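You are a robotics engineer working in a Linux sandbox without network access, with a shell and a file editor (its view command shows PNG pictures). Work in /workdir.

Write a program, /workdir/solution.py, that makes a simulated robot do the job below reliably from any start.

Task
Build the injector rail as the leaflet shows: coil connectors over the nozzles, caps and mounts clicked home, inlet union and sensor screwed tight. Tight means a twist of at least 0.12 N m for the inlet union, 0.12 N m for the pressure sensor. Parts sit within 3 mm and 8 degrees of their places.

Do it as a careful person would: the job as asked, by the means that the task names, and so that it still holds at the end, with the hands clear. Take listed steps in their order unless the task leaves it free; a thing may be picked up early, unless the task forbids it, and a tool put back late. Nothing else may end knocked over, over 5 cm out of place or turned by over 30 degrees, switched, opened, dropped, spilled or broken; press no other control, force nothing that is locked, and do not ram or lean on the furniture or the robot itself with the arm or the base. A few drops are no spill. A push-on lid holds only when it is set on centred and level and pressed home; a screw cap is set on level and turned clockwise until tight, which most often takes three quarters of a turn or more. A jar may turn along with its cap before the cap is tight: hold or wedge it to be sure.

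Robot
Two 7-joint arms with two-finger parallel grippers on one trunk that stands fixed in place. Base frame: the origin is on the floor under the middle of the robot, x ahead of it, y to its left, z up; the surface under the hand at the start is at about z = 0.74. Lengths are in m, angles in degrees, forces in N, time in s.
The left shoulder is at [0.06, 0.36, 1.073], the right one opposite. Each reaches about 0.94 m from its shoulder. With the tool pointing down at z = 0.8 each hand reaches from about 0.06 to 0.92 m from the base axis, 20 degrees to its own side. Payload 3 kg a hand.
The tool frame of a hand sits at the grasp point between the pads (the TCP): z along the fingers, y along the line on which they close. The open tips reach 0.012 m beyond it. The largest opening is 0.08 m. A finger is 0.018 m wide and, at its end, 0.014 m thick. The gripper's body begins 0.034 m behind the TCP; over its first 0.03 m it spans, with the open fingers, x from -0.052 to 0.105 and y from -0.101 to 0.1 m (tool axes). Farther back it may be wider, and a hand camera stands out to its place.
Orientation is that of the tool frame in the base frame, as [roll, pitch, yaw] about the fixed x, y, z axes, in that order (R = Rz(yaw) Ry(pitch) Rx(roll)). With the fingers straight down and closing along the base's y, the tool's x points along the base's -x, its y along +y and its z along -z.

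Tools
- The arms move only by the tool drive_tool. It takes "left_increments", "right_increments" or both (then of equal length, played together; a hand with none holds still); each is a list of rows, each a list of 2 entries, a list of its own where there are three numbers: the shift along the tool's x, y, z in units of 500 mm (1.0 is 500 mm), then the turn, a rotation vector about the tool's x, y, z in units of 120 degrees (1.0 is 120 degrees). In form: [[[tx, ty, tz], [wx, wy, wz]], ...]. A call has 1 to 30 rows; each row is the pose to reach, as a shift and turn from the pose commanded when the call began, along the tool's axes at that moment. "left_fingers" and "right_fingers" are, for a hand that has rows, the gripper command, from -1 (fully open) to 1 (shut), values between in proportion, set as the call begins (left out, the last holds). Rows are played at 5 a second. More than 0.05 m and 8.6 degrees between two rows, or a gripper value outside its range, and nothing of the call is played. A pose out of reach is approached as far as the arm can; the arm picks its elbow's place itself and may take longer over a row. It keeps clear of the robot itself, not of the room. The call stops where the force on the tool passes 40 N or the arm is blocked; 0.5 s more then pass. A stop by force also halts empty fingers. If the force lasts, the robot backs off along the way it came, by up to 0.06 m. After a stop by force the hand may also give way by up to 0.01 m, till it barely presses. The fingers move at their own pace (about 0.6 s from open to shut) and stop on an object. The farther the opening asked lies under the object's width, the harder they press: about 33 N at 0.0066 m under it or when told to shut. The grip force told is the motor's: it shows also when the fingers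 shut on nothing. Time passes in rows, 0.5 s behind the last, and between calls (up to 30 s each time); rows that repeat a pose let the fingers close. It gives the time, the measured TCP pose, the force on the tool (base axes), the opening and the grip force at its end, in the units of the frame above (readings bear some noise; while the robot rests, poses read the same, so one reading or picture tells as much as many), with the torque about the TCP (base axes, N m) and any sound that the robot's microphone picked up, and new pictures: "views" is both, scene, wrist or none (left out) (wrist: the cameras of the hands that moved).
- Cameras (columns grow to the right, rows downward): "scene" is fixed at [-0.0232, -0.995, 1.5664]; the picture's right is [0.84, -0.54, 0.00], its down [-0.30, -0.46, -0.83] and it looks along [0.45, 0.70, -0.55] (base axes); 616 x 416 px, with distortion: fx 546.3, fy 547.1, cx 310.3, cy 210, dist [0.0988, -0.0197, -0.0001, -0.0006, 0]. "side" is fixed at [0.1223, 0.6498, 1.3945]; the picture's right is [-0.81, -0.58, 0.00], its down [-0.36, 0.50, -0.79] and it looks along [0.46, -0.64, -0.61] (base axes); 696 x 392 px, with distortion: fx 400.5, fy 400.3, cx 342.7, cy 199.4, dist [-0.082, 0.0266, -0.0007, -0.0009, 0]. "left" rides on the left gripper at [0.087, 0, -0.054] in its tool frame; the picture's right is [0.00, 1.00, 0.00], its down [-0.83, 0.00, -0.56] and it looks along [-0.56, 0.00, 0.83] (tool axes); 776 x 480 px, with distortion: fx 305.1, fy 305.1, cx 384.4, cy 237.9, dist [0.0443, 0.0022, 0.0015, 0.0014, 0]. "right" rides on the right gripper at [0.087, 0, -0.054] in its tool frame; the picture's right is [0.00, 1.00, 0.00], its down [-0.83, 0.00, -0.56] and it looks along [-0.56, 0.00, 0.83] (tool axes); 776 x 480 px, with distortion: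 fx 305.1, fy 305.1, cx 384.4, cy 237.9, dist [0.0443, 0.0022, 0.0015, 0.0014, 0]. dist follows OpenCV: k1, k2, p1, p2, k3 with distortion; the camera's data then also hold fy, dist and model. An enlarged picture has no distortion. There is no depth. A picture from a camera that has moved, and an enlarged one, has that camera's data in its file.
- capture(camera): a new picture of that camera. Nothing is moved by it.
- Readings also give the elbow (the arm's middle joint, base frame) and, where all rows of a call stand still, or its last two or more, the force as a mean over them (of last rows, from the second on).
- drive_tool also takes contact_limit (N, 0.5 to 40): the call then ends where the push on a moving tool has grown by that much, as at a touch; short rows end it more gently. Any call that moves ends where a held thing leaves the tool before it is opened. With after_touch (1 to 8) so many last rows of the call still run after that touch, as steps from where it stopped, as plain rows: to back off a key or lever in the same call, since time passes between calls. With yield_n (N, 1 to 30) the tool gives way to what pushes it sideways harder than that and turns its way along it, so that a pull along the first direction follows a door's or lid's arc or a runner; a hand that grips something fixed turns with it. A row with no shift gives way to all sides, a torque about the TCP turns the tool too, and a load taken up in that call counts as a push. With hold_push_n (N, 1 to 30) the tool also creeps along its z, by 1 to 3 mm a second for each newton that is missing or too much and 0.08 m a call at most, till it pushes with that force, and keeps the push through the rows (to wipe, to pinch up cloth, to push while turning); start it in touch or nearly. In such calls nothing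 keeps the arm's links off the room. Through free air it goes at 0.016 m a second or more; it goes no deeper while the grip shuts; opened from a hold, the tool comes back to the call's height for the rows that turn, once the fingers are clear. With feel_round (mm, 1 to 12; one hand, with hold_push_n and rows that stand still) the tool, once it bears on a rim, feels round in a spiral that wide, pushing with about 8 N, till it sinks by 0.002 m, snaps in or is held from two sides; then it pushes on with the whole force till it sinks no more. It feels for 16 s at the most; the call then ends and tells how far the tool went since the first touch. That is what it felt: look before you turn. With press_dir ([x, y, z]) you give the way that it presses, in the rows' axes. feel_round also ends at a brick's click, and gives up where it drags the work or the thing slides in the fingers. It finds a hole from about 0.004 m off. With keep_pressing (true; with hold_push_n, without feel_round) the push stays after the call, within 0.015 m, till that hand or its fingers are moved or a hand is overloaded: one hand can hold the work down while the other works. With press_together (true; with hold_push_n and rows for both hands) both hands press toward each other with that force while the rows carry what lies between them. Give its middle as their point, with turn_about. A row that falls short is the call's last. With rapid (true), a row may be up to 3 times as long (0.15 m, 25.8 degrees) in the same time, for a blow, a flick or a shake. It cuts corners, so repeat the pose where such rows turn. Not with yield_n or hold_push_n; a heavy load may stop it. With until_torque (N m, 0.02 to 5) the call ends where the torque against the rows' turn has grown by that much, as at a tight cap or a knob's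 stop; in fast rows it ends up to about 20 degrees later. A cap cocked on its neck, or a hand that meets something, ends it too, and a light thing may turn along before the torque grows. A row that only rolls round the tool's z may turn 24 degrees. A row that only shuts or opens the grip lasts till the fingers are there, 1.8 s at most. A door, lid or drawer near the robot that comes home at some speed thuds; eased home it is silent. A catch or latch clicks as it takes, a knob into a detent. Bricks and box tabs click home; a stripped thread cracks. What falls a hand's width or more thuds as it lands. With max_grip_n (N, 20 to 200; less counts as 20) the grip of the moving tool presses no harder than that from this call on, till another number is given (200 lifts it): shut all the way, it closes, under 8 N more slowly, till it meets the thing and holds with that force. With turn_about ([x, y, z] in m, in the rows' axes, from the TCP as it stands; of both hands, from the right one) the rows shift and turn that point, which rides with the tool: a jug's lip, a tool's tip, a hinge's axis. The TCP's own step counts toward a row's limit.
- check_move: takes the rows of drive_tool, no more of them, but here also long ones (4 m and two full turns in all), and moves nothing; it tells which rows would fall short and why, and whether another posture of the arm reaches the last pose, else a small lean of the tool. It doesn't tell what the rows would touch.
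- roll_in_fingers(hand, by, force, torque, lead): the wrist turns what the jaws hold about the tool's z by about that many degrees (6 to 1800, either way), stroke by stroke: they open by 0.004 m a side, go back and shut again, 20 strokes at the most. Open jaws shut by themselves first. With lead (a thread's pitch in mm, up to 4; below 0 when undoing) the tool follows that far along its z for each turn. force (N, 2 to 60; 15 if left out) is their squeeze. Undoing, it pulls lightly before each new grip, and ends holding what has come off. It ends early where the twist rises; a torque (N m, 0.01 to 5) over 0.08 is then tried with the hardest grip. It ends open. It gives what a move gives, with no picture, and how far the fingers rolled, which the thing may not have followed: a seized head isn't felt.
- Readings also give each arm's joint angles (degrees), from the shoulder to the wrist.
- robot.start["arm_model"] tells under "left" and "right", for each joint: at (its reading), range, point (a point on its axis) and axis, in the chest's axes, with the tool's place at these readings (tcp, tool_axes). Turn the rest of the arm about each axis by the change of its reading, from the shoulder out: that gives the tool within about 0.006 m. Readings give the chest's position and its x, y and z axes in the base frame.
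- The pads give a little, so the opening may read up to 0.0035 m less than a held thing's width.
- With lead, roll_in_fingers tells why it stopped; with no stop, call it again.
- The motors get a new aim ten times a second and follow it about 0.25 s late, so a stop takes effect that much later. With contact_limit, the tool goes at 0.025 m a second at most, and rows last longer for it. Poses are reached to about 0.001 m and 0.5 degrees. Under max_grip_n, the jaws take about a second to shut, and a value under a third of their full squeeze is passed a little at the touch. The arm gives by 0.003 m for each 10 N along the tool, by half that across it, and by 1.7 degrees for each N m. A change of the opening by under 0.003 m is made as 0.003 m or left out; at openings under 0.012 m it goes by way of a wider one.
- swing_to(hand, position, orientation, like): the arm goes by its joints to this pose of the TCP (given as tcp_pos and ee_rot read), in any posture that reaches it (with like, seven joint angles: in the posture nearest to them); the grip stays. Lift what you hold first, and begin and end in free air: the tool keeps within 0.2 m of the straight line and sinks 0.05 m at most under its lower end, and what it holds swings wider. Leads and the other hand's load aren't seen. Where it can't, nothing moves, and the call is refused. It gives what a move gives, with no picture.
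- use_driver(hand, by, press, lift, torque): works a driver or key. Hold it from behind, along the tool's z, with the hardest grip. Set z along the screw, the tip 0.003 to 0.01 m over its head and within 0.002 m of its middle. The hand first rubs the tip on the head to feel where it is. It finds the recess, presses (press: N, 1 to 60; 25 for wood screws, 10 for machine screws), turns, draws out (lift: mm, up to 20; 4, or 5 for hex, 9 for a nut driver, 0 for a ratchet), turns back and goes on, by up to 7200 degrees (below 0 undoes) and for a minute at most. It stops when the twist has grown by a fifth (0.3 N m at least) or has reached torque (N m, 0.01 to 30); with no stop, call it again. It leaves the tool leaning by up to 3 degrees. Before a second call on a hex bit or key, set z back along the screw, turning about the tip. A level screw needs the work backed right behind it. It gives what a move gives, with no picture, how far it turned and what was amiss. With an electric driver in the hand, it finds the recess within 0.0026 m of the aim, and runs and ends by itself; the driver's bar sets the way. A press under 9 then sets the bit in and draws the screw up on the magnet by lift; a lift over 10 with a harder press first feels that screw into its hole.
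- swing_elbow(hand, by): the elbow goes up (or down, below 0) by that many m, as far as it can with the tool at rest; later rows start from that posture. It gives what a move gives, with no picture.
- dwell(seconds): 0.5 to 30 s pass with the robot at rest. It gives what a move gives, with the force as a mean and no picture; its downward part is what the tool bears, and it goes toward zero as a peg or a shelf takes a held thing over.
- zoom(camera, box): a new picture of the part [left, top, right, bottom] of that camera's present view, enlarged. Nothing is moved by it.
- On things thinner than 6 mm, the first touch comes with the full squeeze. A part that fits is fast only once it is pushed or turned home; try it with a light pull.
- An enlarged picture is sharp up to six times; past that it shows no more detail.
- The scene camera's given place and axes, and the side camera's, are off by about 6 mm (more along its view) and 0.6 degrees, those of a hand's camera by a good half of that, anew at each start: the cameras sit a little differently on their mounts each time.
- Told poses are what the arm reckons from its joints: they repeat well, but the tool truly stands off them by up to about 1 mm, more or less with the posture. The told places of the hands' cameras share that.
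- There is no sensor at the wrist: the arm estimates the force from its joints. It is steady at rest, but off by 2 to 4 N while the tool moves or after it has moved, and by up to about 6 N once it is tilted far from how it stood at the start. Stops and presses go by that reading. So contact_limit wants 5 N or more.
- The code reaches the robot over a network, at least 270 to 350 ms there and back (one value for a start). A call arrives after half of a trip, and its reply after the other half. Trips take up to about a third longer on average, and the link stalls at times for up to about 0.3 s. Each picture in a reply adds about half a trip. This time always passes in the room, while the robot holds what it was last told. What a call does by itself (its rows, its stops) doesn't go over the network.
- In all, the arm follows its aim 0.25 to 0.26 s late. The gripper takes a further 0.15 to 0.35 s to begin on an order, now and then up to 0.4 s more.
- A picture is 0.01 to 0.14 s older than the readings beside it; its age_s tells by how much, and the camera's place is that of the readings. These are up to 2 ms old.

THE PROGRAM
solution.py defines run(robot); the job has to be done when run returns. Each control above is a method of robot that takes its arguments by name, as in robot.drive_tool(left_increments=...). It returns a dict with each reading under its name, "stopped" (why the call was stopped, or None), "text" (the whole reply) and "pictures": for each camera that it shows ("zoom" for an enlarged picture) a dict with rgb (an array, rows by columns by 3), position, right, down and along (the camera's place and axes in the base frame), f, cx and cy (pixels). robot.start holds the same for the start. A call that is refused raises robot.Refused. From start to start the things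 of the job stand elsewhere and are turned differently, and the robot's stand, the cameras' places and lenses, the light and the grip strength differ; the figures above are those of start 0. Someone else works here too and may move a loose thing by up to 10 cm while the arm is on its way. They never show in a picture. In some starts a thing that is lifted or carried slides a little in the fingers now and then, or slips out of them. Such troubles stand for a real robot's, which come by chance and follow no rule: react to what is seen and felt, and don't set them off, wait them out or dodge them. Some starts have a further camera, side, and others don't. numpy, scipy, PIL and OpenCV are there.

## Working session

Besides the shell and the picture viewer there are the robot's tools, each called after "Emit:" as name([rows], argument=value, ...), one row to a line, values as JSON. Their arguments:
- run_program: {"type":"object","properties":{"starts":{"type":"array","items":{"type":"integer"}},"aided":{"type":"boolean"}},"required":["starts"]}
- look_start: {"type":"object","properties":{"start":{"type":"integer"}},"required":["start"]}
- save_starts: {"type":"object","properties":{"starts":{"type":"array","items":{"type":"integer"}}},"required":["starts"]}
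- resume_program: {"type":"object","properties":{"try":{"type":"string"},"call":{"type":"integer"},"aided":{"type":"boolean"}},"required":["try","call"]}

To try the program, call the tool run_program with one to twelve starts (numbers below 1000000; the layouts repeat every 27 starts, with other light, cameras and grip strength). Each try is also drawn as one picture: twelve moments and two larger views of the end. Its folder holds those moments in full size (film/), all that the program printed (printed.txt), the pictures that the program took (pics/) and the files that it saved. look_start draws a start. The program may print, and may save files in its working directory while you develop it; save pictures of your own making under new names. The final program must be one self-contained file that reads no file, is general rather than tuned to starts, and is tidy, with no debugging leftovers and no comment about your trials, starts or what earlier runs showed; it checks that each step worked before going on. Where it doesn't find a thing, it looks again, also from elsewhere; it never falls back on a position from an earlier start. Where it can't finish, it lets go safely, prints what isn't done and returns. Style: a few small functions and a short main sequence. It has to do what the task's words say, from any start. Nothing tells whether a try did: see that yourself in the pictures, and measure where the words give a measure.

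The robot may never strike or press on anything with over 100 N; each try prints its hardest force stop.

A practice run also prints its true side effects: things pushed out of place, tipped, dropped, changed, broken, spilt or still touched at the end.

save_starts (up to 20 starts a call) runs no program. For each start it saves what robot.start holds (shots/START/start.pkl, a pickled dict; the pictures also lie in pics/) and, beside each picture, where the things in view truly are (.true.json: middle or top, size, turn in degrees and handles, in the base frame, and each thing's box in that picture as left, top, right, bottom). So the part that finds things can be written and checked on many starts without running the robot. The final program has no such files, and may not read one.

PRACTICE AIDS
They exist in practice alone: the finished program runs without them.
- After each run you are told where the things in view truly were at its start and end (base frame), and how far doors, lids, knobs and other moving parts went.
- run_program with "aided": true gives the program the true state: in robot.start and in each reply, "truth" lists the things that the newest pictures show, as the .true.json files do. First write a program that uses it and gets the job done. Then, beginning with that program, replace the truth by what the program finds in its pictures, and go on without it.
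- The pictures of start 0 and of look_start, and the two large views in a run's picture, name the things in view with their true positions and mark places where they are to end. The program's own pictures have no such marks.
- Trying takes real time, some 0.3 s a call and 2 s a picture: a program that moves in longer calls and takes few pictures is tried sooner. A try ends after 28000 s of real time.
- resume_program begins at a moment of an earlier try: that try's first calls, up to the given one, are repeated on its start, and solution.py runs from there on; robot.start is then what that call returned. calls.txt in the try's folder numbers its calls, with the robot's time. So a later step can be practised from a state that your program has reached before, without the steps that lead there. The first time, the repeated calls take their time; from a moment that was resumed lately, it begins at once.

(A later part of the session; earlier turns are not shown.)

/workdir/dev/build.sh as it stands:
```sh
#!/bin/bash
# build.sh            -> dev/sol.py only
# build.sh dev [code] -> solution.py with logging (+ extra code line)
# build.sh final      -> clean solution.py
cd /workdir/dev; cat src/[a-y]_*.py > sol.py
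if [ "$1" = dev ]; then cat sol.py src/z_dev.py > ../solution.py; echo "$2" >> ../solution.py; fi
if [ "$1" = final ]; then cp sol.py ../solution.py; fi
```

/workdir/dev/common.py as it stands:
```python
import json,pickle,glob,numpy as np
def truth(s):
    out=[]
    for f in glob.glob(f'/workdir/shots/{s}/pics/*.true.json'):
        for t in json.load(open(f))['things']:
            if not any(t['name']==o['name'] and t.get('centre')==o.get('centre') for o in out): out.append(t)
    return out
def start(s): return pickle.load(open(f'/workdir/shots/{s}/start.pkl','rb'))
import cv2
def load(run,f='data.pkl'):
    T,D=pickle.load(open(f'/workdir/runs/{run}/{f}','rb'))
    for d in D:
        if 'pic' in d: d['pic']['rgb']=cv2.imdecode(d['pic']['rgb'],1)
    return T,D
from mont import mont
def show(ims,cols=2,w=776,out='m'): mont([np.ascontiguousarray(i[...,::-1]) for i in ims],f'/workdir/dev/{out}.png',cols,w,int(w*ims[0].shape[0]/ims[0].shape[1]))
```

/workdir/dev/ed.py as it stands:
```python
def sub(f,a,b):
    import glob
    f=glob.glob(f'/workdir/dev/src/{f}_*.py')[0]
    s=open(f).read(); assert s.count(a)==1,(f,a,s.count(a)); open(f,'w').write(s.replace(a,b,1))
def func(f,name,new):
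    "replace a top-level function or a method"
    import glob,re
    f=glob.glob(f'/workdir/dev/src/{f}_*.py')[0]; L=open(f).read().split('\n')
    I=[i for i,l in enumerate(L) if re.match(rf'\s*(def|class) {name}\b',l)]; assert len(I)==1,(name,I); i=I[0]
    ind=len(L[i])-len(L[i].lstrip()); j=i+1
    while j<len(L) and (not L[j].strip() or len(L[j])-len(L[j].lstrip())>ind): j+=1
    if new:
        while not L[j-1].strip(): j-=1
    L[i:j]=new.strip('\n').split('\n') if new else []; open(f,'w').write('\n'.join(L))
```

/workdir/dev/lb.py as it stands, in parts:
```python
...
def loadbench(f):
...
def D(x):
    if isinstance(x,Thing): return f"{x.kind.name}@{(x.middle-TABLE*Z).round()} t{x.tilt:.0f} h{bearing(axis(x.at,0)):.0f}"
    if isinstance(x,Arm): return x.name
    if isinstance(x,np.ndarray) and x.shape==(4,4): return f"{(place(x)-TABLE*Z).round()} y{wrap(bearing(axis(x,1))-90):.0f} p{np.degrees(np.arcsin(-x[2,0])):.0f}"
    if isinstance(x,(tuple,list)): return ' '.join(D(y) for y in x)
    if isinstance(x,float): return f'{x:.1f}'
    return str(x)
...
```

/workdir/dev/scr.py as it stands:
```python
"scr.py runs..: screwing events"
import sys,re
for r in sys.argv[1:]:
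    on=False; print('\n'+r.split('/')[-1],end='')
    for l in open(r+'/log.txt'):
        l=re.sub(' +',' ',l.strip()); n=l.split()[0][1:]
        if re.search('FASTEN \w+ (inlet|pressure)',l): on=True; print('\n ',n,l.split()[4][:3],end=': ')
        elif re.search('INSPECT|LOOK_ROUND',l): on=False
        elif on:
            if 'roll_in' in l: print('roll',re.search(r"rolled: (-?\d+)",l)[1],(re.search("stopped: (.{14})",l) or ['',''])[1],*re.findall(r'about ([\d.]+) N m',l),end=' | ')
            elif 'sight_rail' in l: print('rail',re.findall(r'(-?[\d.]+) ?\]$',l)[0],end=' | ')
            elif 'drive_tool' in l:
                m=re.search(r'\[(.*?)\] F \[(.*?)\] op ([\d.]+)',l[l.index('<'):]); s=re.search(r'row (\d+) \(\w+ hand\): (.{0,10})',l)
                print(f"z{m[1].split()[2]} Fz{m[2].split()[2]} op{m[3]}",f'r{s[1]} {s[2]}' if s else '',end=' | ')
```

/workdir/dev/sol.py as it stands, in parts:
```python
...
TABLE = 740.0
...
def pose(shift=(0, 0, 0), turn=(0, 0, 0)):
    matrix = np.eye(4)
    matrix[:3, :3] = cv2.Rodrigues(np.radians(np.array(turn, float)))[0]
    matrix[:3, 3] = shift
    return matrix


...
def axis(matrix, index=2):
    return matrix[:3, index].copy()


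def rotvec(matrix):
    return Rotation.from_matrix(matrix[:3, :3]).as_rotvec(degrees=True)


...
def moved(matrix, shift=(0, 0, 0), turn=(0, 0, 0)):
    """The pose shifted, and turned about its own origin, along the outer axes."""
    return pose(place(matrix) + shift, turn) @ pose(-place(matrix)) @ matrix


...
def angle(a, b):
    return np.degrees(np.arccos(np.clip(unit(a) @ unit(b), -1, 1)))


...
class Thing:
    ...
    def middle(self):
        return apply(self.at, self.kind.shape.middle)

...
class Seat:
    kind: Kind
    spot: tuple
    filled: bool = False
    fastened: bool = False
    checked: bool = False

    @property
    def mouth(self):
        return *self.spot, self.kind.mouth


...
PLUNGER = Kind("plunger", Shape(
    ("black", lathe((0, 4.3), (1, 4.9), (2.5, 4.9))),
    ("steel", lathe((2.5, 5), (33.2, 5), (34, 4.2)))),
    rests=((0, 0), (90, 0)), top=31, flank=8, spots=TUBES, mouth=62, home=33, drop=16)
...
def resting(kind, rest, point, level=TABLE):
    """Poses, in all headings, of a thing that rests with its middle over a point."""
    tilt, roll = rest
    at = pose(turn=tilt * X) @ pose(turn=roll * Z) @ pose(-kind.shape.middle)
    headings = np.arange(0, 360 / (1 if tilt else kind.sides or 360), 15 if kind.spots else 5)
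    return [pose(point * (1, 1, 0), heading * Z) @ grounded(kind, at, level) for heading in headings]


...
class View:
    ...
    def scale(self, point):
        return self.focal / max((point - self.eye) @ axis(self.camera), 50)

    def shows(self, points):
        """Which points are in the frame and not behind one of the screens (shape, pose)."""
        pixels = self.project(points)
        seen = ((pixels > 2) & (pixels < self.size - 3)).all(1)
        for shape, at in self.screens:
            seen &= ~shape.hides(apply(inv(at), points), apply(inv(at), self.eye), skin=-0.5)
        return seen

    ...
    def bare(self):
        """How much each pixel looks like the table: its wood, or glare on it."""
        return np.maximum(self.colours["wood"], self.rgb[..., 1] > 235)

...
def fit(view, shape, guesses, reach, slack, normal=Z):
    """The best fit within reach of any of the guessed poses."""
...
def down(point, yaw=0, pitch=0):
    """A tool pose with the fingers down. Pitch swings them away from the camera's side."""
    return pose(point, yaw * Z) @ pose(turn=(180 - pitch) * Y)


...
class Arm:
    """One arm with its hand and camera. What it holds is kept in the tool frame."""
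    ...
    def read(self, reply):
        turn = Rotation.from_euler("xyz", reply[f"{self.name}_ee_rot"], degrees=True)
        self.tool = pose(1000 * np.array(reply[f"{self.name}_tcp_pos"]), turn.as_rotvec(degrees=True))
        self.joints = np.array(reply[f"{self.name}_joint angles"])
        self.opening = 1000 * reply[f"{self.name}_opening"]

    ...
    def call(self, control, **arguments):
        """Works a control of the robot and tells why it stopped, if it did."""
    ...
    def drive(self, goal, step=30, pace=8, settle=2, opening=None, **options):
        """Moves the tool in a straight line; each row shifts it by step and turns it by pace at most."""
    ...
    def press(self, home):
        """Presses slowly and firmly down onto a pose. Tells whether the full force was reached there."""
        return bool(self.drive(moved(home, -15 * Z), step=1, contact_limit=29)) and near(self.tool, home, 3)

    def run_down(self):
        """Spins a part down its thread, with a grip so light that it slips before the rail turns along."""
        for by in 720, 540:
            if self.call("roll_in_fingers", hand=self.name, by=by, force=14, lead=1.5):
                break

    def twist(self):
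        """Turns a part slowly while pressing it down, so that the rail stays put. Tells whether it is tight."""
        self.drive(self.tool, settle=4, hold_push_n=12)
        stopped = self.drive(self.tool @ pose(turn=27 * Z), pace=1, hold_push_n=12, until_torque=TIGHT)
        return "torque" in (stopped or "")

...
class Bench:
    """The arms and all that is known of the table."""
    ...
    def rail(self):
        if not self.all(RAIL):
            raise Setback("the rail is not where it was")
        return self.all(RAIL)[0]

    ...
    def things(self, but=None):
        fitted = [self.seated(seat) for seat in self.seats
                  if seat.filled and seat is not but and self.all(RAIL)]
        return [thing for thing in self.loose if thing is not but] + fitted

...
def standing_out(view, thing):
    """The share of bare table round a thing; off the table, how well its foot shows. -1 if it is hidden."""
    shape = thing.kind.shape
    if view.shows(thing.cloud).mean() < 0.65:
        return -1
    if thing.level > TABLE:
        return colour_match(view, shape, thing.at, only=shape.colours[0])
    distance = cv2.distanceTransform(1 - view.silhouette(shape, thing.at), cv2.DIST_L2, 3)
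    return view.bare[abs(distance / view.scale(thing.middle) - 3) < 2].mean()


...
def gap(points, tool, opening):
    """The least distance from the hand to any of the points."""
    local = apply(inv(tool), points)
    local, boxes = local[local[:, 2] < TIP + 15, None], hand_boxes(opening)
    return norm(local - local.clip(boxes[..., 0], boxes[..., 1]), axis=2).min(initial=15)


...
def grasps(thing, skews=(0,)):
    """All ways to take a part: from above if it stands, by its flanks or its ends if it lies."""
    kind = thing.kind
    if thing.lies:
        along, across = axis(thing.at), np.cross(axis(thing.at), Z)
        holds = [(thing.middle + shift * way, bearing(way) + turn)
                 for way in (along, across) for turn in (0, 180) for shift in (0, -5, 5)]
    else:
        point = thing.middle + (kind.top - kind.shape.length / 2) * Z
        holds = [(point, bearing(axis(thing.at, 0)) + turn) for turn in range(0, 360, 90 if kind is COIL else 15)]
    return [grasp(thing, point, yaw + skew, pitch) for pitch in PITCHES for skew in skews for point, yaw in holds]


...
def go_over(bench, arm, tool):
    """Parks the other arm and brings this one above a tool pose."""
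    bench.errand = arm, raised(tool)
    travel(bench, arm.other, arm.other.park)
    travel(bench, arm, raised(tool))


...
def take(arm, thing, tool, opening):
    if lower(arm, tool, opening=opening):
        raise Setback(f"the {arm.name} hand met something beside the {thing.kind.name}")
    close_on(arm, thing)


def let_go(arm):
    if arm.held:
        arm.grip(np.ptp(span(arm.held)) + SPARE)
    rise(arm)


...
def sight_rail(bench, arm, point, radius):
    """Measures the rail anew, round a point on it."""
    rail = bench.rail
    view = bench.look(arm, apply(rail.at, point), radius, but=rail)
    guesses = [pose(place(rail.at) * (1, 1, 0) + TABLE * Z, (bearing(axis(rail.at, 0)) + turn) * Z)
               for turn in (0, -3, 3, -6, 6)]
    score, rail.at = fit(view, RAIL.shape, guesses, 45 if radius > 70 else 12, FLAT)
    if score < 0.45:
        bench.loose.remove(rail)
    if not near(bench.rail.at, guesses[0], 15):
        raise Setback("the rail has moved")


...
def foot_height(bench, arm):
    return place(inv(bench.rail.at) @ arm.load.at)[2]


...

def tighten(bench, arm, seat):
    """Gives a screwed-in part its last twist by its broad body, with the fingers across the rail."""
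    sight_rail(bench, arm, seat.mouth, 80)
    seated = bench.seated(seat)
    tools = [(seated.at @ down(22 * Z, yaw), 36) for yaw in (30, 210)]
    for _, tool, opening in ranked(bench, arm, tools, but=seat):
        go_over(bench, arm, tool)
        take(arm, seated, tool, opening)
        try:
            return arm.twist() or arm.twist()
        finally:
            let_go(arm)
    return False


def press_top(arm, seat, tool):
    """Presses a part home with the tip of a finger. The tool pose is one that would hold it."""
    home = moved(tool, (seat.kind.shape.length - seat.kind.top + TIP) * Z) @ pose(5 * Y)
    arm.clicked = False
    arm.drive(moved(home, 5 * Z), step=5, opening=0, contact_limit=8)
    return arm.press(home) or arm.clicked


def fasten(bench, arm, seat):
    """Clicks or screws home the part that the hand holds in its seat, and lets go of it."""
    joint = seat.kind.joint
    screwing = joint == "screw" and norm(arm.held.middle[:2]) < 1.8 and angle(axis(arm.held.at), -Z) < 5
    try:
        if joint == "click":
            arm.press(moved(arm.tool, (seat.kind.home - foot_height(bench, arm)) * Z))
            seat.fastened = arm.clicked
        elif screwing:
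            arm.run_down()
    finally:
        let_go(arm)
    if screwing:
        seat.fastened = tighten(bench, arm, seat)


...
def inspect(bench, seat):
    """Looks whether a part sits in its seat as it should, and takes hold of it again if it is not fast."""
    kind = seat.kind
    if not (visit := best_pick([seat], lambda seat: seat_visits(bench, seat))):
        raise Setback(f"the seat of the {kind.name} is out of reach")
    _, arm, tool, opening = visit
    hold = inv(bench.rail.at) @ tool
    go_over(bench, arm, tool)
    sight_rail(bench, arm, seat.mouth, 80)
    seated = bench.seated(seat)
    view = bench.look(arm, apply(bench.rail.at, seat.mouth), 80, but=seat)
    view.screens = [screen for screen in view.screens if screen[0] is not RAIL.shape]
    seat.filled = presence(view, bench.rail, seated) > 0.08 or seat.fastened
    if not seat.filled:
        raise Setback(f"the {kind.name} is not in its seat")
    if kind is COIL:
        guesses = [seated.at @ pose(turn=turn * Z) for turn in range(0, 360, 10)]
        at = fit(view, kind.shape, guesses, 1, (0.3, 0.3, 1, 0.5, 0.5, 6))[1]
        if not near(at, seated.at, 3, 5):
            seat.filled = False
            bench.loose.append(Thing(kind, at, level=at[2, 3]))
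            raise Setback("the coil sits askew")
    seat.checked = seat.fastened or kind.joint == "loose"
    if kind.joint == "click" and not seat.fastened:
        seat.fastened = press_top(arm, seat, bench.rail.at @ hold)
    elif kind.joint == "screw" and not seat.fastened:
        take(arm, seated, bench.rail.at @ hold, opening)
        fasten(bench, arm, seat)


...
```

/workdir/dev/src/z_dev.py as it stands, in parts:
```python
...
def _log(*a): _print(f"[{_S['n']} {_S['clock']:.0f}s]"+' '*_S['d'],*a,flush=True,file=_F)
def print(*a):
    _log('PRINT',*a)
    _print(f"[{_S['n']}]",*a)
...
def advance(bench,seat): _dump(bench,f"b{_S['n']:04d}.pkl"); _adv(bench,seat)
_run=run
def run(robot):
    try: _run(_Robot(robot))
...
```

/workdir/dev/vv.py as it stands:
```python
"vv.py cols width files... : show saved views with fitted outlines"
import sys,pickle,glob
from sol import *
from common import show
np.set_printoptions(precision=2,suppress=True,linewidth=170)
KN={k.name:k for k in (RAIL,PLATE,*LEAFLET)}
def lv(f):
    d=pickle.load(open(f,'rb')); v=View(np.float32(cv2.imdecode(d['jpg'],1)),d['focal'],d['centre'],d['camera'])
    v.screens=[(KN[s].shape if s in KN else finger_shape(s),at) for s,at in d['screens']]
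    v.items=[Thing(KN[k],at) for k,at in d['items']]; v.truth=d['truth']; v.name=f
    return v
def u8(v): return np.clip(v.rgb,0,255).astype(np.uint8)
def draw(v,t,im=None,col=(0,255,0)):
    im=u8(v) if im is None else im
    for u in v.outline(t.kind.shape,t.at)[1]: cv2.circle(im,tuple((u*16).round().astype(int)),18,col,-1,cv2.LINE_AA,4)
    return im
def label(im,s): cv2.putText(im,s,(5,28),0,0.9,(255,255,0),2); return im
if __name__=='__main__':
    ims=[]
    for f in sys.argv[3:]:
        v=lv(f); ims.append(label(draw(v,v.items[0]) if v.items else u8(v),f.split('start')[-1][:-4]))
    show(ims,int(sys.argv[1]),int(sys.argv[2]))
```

```bash
cd /workdir/dev; python - <<'E'
from ed import *
func('d','run_down','''    def run_down(self):
        """Spins a part nearly down its three turns of thread; at their end the rail would turn along."""
        self.call("roll_in_fingers", hand=self.name, by=1030, lead=1.5, torque=0.08)''')
sub('b','''    fastened: bool = False
''','''    spun: bool = False
    fastened: bool = False
''')
func('g','tighten','''def tighten(bench, arm, seat):
    """Turns a part on by its broad body, with the fingers clear of the tubes. Tells whether it is tight."""
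    seated = bench.seated(seat)
    across = min((seated.at @ down(23 * Z, yaw) for yaw in (0, 180)), key=arm.chain.strain)
    tool = across @ pose(turn=-54 * Z)
    go_over(bench, arm, tool)
    take(arm, seated, tool, 36)
    try:
        return any(arm.twist() for _ in range(4))
    finally:
        let_go(arm)''')
func('g','fasten','''def fasten(bench, arm, seat):
    """Clicks home or spins down the part that the hand holds in its seat, and lets go of it."""
    try:
        if seat.kind.joint == "click":
            arm.press(moved(arm.tool, (seat.kind.home - foot_height(bench, arm)) * Z))
            seat.fastened = arm.clicked
        elif seat.kind.joint == "screw" and norm(arm.held.middle[:2]) < 1.8 and angle(axis(arm.held.at), -Z) < 5:
            seat.spun = True
            arm.run_down()
    finally:
        let_go(arm)''')
sub('g','''        arm.clicked = False
        slide_in''','''        arm.clicked = seat.spun = False
        slide_in''')
sub('g','''    elif kind.joint == "screw" and not seat.fastened:
        take(arm, seated, bench.rail.at @ hold, opening)
        fasten(bench, arm, seat)
''','''    elif kind.joint == "screw" and not seat.spun:
        take(arm, seated, bench.rail.at @ hold, opening)
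        fasten(bench, arm, seat)
    elif kind.joint == "screw" and not seat.fastened:
        seat.fastened = tighten(bench, arm, seat)
''')
E
sed -i "s/re.search('FASTEN/re.search(r'FASTEN/; s/'INSPECT|LOOK_ROUND'/'PICK|LOOK_ROUND'/" scr.py
grep -h "rolled" ../runs/02[1-6]*/log.txt | sed 's/.*rolled: \([0-9]*\).*/\1/' | tr '\n' ' '; echo
./lg 031_start325 286 291; ./lg 031_start329 208 218;  ./lg 031_start331 251 259; ./lg 031_start332 94 102
python vv.py 3 620 ../runs/031_start325/v0290_presence.pkl ../runs/031_start329/v021[0-6]_id.pkl ../runs/031_start331/v025[1-7]_id.pkl ../runs/031_start332/v009[6-9]_id.pkl
```

```text
1080 2 1042 1070 601 717 1032 1040 22 1051 1062 1022 1050 720 720 720 2 1060 17 1040 36 1042 1042 1030 32 1052 1042 1050 12 1050 12 1032 1022 1060 900 900 720 1040 48 1040 22 720 366 2 1 720 331 2 0 0 2 30 720 402 720 347 720 345 720 335 720 340 720 340 720 353 720 340 720 345 720 350 720 341 720 351 720 330 720 340 720 392 720 540 12 720 335 720 356 720 340 720 348 720 347 720 356 720 341 
[286 1055s] identify [638.8 -3.2 12. ] -> None None [(0.59, 'plunger'), (0.46, 'plunger')]
[286 1055s] missing ['cap'] large ['parts plate@[ 625.2 -383.8 7.8] t0 h90', 'rail@[711.7 -49.3 31.2] t0 h12'] table 316 -688 508 [866 866 866 866 866 866 834 836 862 886 998 998]
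[286 1055s] INSPECT inlet union(-96, -11.5)
[289 1087s] fit sight_rail 0.46 [14.6 0.2 0.2] [-0.2 0. -7.8]
[290 1087s] presence inlet union 0.04
[290 1087s] PRINT Setback: the inlet union is not in its seat.
[290 1087s] LOOK_ROUND inlet union
[290 1087s] SCAN right [620.7 -81.1 134.3] y148 p0
[209 685s] fit sight_rail 0.71 [ 0.6 -0.3 0.2] [ 0. -0.1 0. ]
[210 685s] presence inlet union 0.49
[210 685s] PICK pressure sensor@[ 677.7 -433.9 11.5] t90 h51 right [ 670.4 -427.9 14.6] y-39 p0 32.78
[213 694s] identify [ 677.7 -433.9 11.5] -> pressure sensor@[ 677.8 -433.9 11.1] t90 h51 0.86 [(0.61, 'pressure sensor'), (0.28, 'pressure sensor')]
[216 704s] < drive_tool right [ 670.8 -427.6 14.6] F [1.5, 2.9, -0.8] op 0.0 29.3 []
[217 705s] PRINT Setback: the right hand did not get hold of the pressure sensor.
[217 705s] LOOK_ROUND pressure sensor
[218 708s] SCAN right [ 670.1 -427.8 134.7] y-39 p0
[251 586s] fit sight_rail 0.68 [-0.3 0.7 -0.7] [0.1 0.2 0.3]
[252 586s] presence inlet union 0.37
[252 586s] PICK pressure sensor@[638.7 55.8 12. ] t90 h-81 right [648.1 57.2 15.1] y-171 p0 32.78
[254 591s] identify [638.7 55.8 12. ] -> pressure sensor@[636.3 55.1 11.3] t90 h-81 0.9 [(0.65, 'pressure sensor'), (0.34, 'pressure sensor')]
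[257 601s] < drive_tool right [645.7 56.6 14.9] F [-0.4, 0.5, 0.0] op 0.0 27.6 []
[258 603s] PRINT Setback: the right hand did not get hold of the pressure sensor.
[258 603s] LOOK_ROUND pressure sensor
[259 605s] SCAN right [645.2 56.1 135. ] y-171 p-0
[94 202s] fit sight_rail 0.70 [ 0.1 -0.1 0.6] [-0.2 -0.1 0.1]
[95 202s] presence rubber mount 0.39
[95 202s] PICK rubber mount@[762.6 64.2 10.1] t90 h-59 left [760. 68.5 14.7] y-59 p0 46.51
[97 207s] identify [762.6 64.2 10.1] -> rubber mount@[761.6 63.7 10.4] t90 h-59 0.96 [(0.73, 'rubber mount'), (0.43, 'rubber mount')]
[100 218s] < drive_tool left [758.8 67.8 15.3] F [-1.3, 0.1, 0.7] op 0.0 18.4 []
[101 220s] PRINT Setback: the left hand did not get hold of the rubber mount.
[101 220s] LOOK_ROUND rubber mount
[102 222s] SCAN left [758.8 68.2 134.4] y-59 p0
```

View /workdir/dev/m.png

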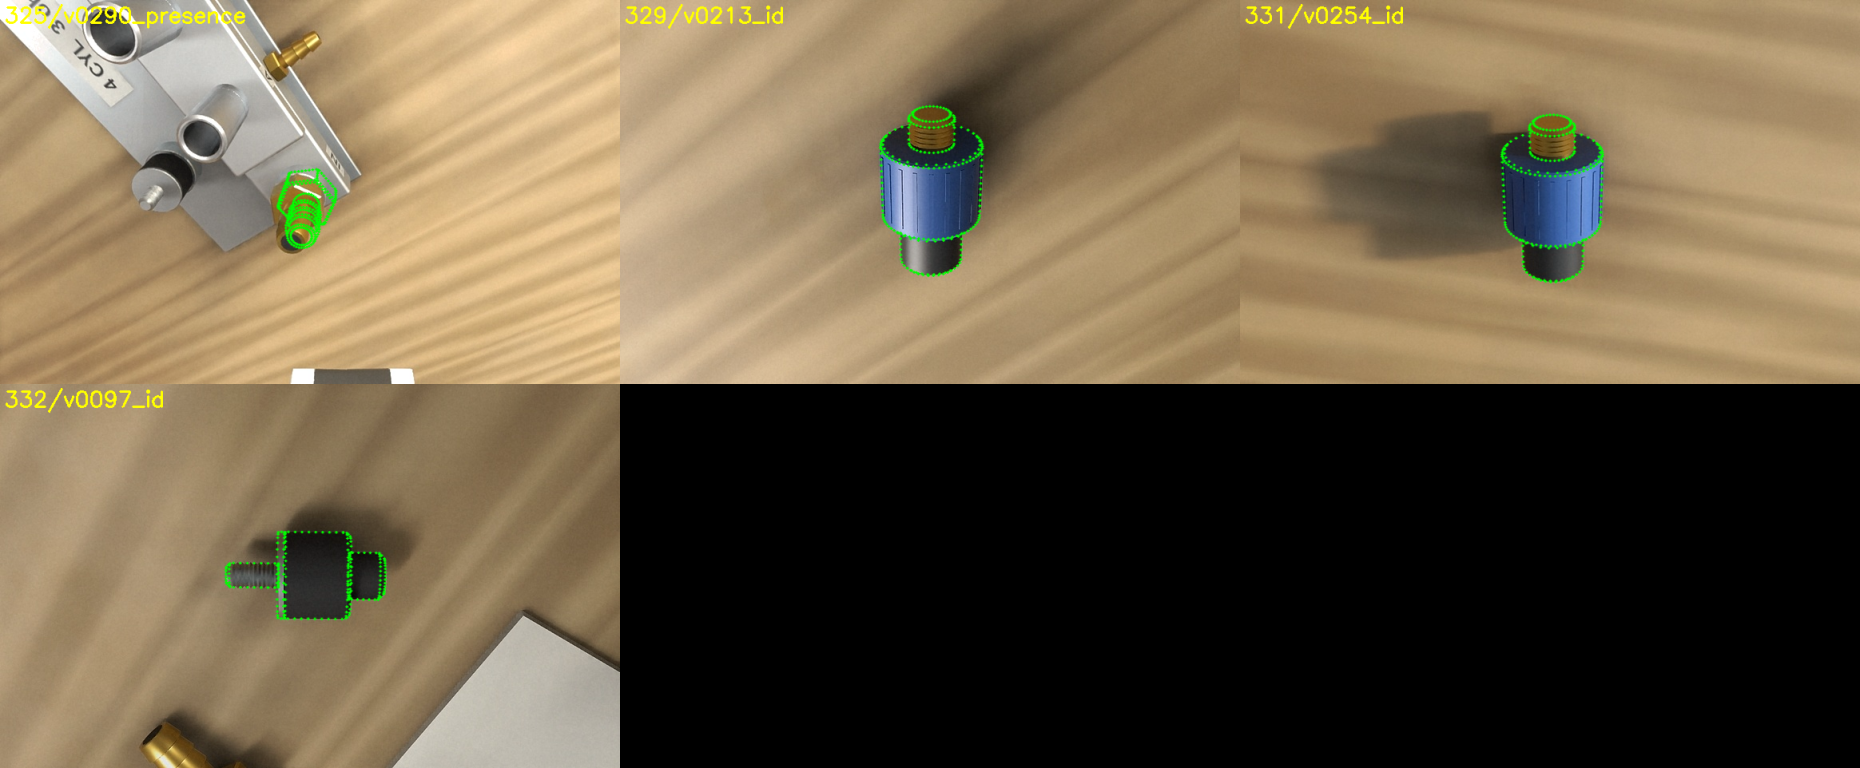

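```bash
cd /workdir/dev; grep -H "fit sight_rail" ../runs/0{26,31}*/log.txt | tr -s ' ' | awk '{print $5,$1}' | sort -n | head -14; for a in "329 218 240 sensor@" "331 259 280 sensor@" "332 102 120 mount@"; do set -- $a; ./lg 031_start$1 $2 $3 | grep "identify.*$4" | head -1; done; ./lg 031_start329 324 340 'None None'; ./lg 031_start331 362 368
```

```text
0.29 ../runs/026_start319/log.txt:[173
0.29 ../runs/031_start325/log.txt:[262
0.46 ../runs/031_start325/log.txt:[289
0.51 ../runs/031_start333/log.txt:[212
0.52 ../runs/026_start14/log.txt:[311
0.53 ../runs/031_start334/log.txt:[149
0.54 ../runs/026_start321/log.txt:[383
0.54 ../runs/031_start330/log.txt:[223
0.55 ../runs/031_start332/log.txt:[235
0.56 ../runs/026_start14/log.txt:[308
0.56 ../runs/026_start313/log.txt:[173
0.56 ../runs/026_start316/log.txt:[182
0.56 ../runs/026_start316/log.txt:[495
0.56 ../runs/026_start319/log.txt:[121
[220 708s] identify [ 751.7 -476.7 12. ] -> pressure sensor@[ 761. -485.6 11.4] t90 h54 0.9 [(0.65, 'pressure sensor'), (0.39, 'plunger')]
[261 605s] identify [628.9 120.7 12. ] -> pressure sensor@[638.5 112.6 11.4] t90 h-120 0.99 [(0.74, 'pressure sensor'), (0.45, 'plunger')]
[104 222s] identify [792.8 156.8 12. ] -> rubber mount@[796.7 159. 10.1] t90 h-60 0.92 [(0.63, 'rubber mount'), (0.44, 'plunger')]
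[324 1030s] fit sight_rail 0.66 [-0.1 -0.4 -1.3] [ 0.1 -0. 0. ]
[326 1037s] depth 15.3 xy [ 16.8 -12. ]
[326 1037s] FASTEN right plunger(17, -11.5)
[328 1040s] INSPECT plunger(17, -11.5)
[331 1046s] fit sight_rail 0.67 [ 0.2 0.9 -0.5] [-0. -0.1 0.1]
[332 1046s] presence plunger 0.61
[332 1046s] PICK coil@[605.9 223.4 14.3] t0 h-70 left [605.9 223.4 26.3] y20 p-25 36.02
[334 1055s] identify [605.9 223.4 14.3] -> coil@[605.7 223.7 13.9] t0 h-70 0.88 [(0.66, 'coil'), (0.6, 'coil')]
[335 1064s] < drive_tool left [606.3 223.7 45.8] F [1.7, 0.2, 1.7] op 35.9 0.1 ['stopped in row 20 (left hand): touch']
[335 1064s] PRINT Setback: the left hand met something beside the coil.
[335 1064s] LOOK_ROUND plunger
[336 1066s] SCAN left [605.6 223.3 134.8] y20 p-25
[338 1066s] identify [612.6 192.8 12. ] -> plunger@[609.6 194.2 17. ] t0 h0 0.82 [(0.7, 'plunger'), (0.45, 'plunger')]
[338 1066s] missing [] large ['parts plate@[ 574.6 -282.8 7.6] t0 h90', 'rail@[623.3 109. 30.5] t0 h127'] table 318 -586 608 [814 814 814 816 816 998 972 806 810 814 818 998]
[338 1066s] PRINT Setback: the next part cannot be picked up.
[338 1066s] LOOK_ROUND plunger
[338 1066s] SCAN left [605.6 223.3 134.8] y20 p-25
[339 1066s] missing [] large ['parts plate@[ 574.6 -282.8 7.6] t0 h90', 'rail@[623.3 109. 30.5] t0 h127'] table 318 -586 608 [814 814 814 816 816 998 972 806 810 814 818 998]
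[339 1066s] PRINT Setback: the next part cannot be picked up.
[339 1066s] LOOK_ROUND plunger
[339 1066s] SCAN left [605.6 223.3 134.8] y20 p-25
[340 1066s] missing [] large ['parts plate@[ 574.6 -282.8 7.6] t0 h90', 'rail@[623.3 109. 30.5] t0 h127'] table 318 -586 608 [814 814 814 816 816 998 972 806 810 814 818 998]
[340 1066s] PRINT Setback: the next part cannot be picked up.
[340 1066s] LOOK_ROUND plunger
[340 1066s] SCAN left [605.6 223.3 134.8] y20 p-25
[363 908s] INSPECT plunger(17, -11.5)
[364 908s] fit sight_rail 0.69 [-0.1 -0.1 -0.1] [-0.2 -0.1 -0. ]
[365 908s] presence plunger 0.57
[365 908s] PICK plunger@[546.4 -85.4 17. ] t0 h0 left [546.4 -85.4 31. ] y-90 p0 20.01
[367 913s] identify [546.4 -85.4 17. ] -> None None [(0.7, 'plunger'), (0.49, 'plunger')]
[367 913s] PRINT Setback: the plunger is not where it was.
[367 913s] LOOK_ROUND plunger
[367 913s] SCAN left [546.1 -85.4 134.6] y-90 p0
```

```bash
cd /workdir/dev; ./build.sh; ./lg 026_start321 343 356 'None None'; python vv.py 3 620 ../runs/031_start331/v0367_id.pkl ../runs/031_start329/v0334_id.pkl ../runs/031_start329/v0337_scan.pkl ../runs/026_start321/v034[6-9]_id.pkl; python - <<'E'
from lb import *
v=lv('../runs/031_start331/v0367_id.pkl'); p=np.array([546.4,-85.4,757])
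s,at=fit(v,PLUNGER.shape,resting(PLUNGER,(0,0),p),20,(2,2,.7,.4,.4,6)); t=Thing(PLUNGER,at); print(s,D(t),standing_out(v,t),v.shows(t.cloud).mean())
b=loadbench('../runs/031_start331/b0365.pkl'); print([D(x) for x in b.loose if norm(x.middle-p)<90])
b=loadbench('../runs/031_start329/b0332.pkl'); tool=down((606.3,223.7,TABLE+45.8),20,-25)
for t in b.things(): 
    g=gap(t.cloud,tool,36)
    if g<15: print(D(t),g)
E
```

```text
[343 979s] depth 35.5 xy [ 16.9 -11.4]
[343 979s] FASTEN left coil(17, -11.5)
[345 983s] INSPECT coil(17, -11.5)
[346 983s] fit sight_rail 0.66 [0. 0.2 0.4] [-0.1 -0. 0. ]
[347 983s] presence coil 0.52
[347 983s] fit inspect 0.59 [ 0.3 -0.4 0.5] [-0. -0. -0.8]
[347 983s] PICK coil@[553.3 217.4 14. ] t0 h-105 left [552.7 217.6 26. ] y-105 p0 48.72
[349 992s] identify [553.3 217.4 14. ] -> coil@[551.9 217.9 13.9] t0 h-105 0.93 [(0.68, 'coil'), (0.6, 'coil')]
[350 999s] < drive_tool left [551.9 217.8 40.3] F [1.9, -1.9, 1.6] op 48.5 0.1 ['stopped in row 20 (left hand): touch']
[350 999s] PRINT Setback: the left hand met something beside the coil: stopped in row 20 (left hand): the force on the tool changed by as much as was asked; the commanded pose now lies on the row's line, as far along as the tool g
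[350 999s] LOOK_ROUND coil
[351 1001s] SCAN left [551.2 217.9 134.8] y-105 p0
[353 1001s] identify [493.5 240.1 12. ] -> coil@[502.2 242.3 13.9] t0 h-104 0.95 [(0.69, 'coil'), (0.61, 'coil')]
[353 1001s] missing [] large ['parts plate@[ 573.9 -184.3 8.1] t0 h90', 'rail@[615.6 0.2 31.4] t0 h-157'] table 314 -486 706 [814 814 808 810 816 816 784 790 800 812 998 998]
[353 1001s] PICK coil@[502.2 242.3 13.9] t0 h-104 left [501.6 242.5 25.9] y-104 p0 48.71
[355 1006s] identify [502.2 242.3 13.9] -> coil@[502.6 242.4 13.9] t0 h-104 0.92 [(0.67, 'coil'), (0.6, 'coil')]
0.6949048349401443 plunger@[546. -86.  17.] t0 h-0 0.00034599722 1.0
['plunger@[546. -85.  17.] t0 h0']
coil@[606. 223.  14.] t0 h-70 5.958021615882663
rail@[623. 109.  30.] t0 h127 13.78846661318434
```

View /workdir/dev/m.png

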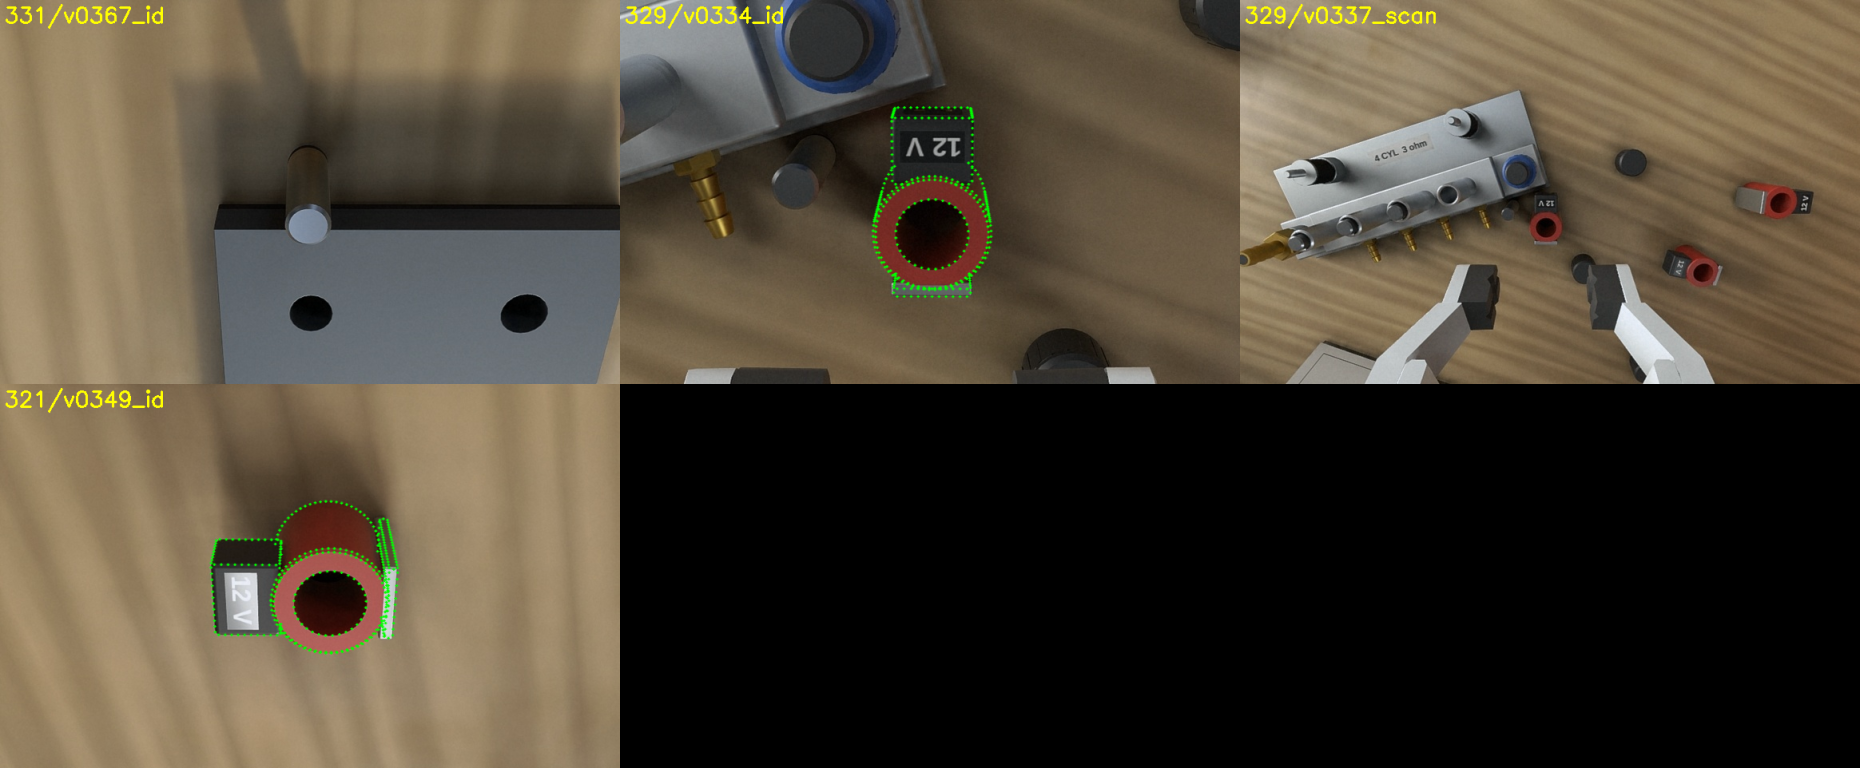

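```bash
cd /workdir/dev; python - <<'E'
from ed import *
sub('d','by=1030','by=990')
sub('e','return view.bare[abs(distance / view.scale(thing.middle) - 3) < 2].mean()','return max(0.3, view.bare[abs(distance / view.scale(thing.middle) - 3) < 2].mean())')
sub('g','if score < 0.45:','if score < 0.48:')
sub('f','for shift in (0, -5, 5)','for shift in (0, -6.5, 6.5)')
sub('z','''_run=run
''','''_tw=Arm.twist
def _twist(a):
    t=a.tool; r=_tw(a); _log('  TWIST',r,round(rotvec(inv(t)@a.tool)[2],1)); return r
Arm.twist=_twist
_run=run
''')
E
cat > /tmp/x.py <<'E'
def _twist2(a):
    r=_twist(a)
    if r:
        t=a.tool; a.drive(a.tool,settle=4,hold_push_n=20); s=a.drive(a.tool@pose(turn=12*Z),pace=1,hold_push_n=20,until_torque=0.35)
        _log('  TWIST check','torque' in (s or ''),round(rotvec(inv(t)@a.tool)[2],1))
    return r
Arm.twist=_twist2
_B=Bench.__init__
def _init(s,r): _B(s,r); s.seats=s.seats[2:4]
Bench.__init__=_init
E
python - <<'E'
s=open('scr.py').read()
s=s.replace("            elif 'sight_rail'","            elif 'TWIST' in l: print(*l.split()[3:],end=' || ')\n            elif 'sight_rail'")
s=s.replace('''print(f"z{m[1].split()[2]} Fz{m[2].split()[2]} op{m[3]}",f'r{s[1]} {s[2]}' if s else '',end=' | ')''','''print(f"{m[1].split()[2]}/{m[3]}"+(f' r{s[1]} {s[2]}' if s and 'torq' not in s[2] else ''),end=' ')''')
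open('scr.py','w').write(s)
E
./build.sh dev "$(cat /tmp/x.py)"
```

```text
(no output)
```

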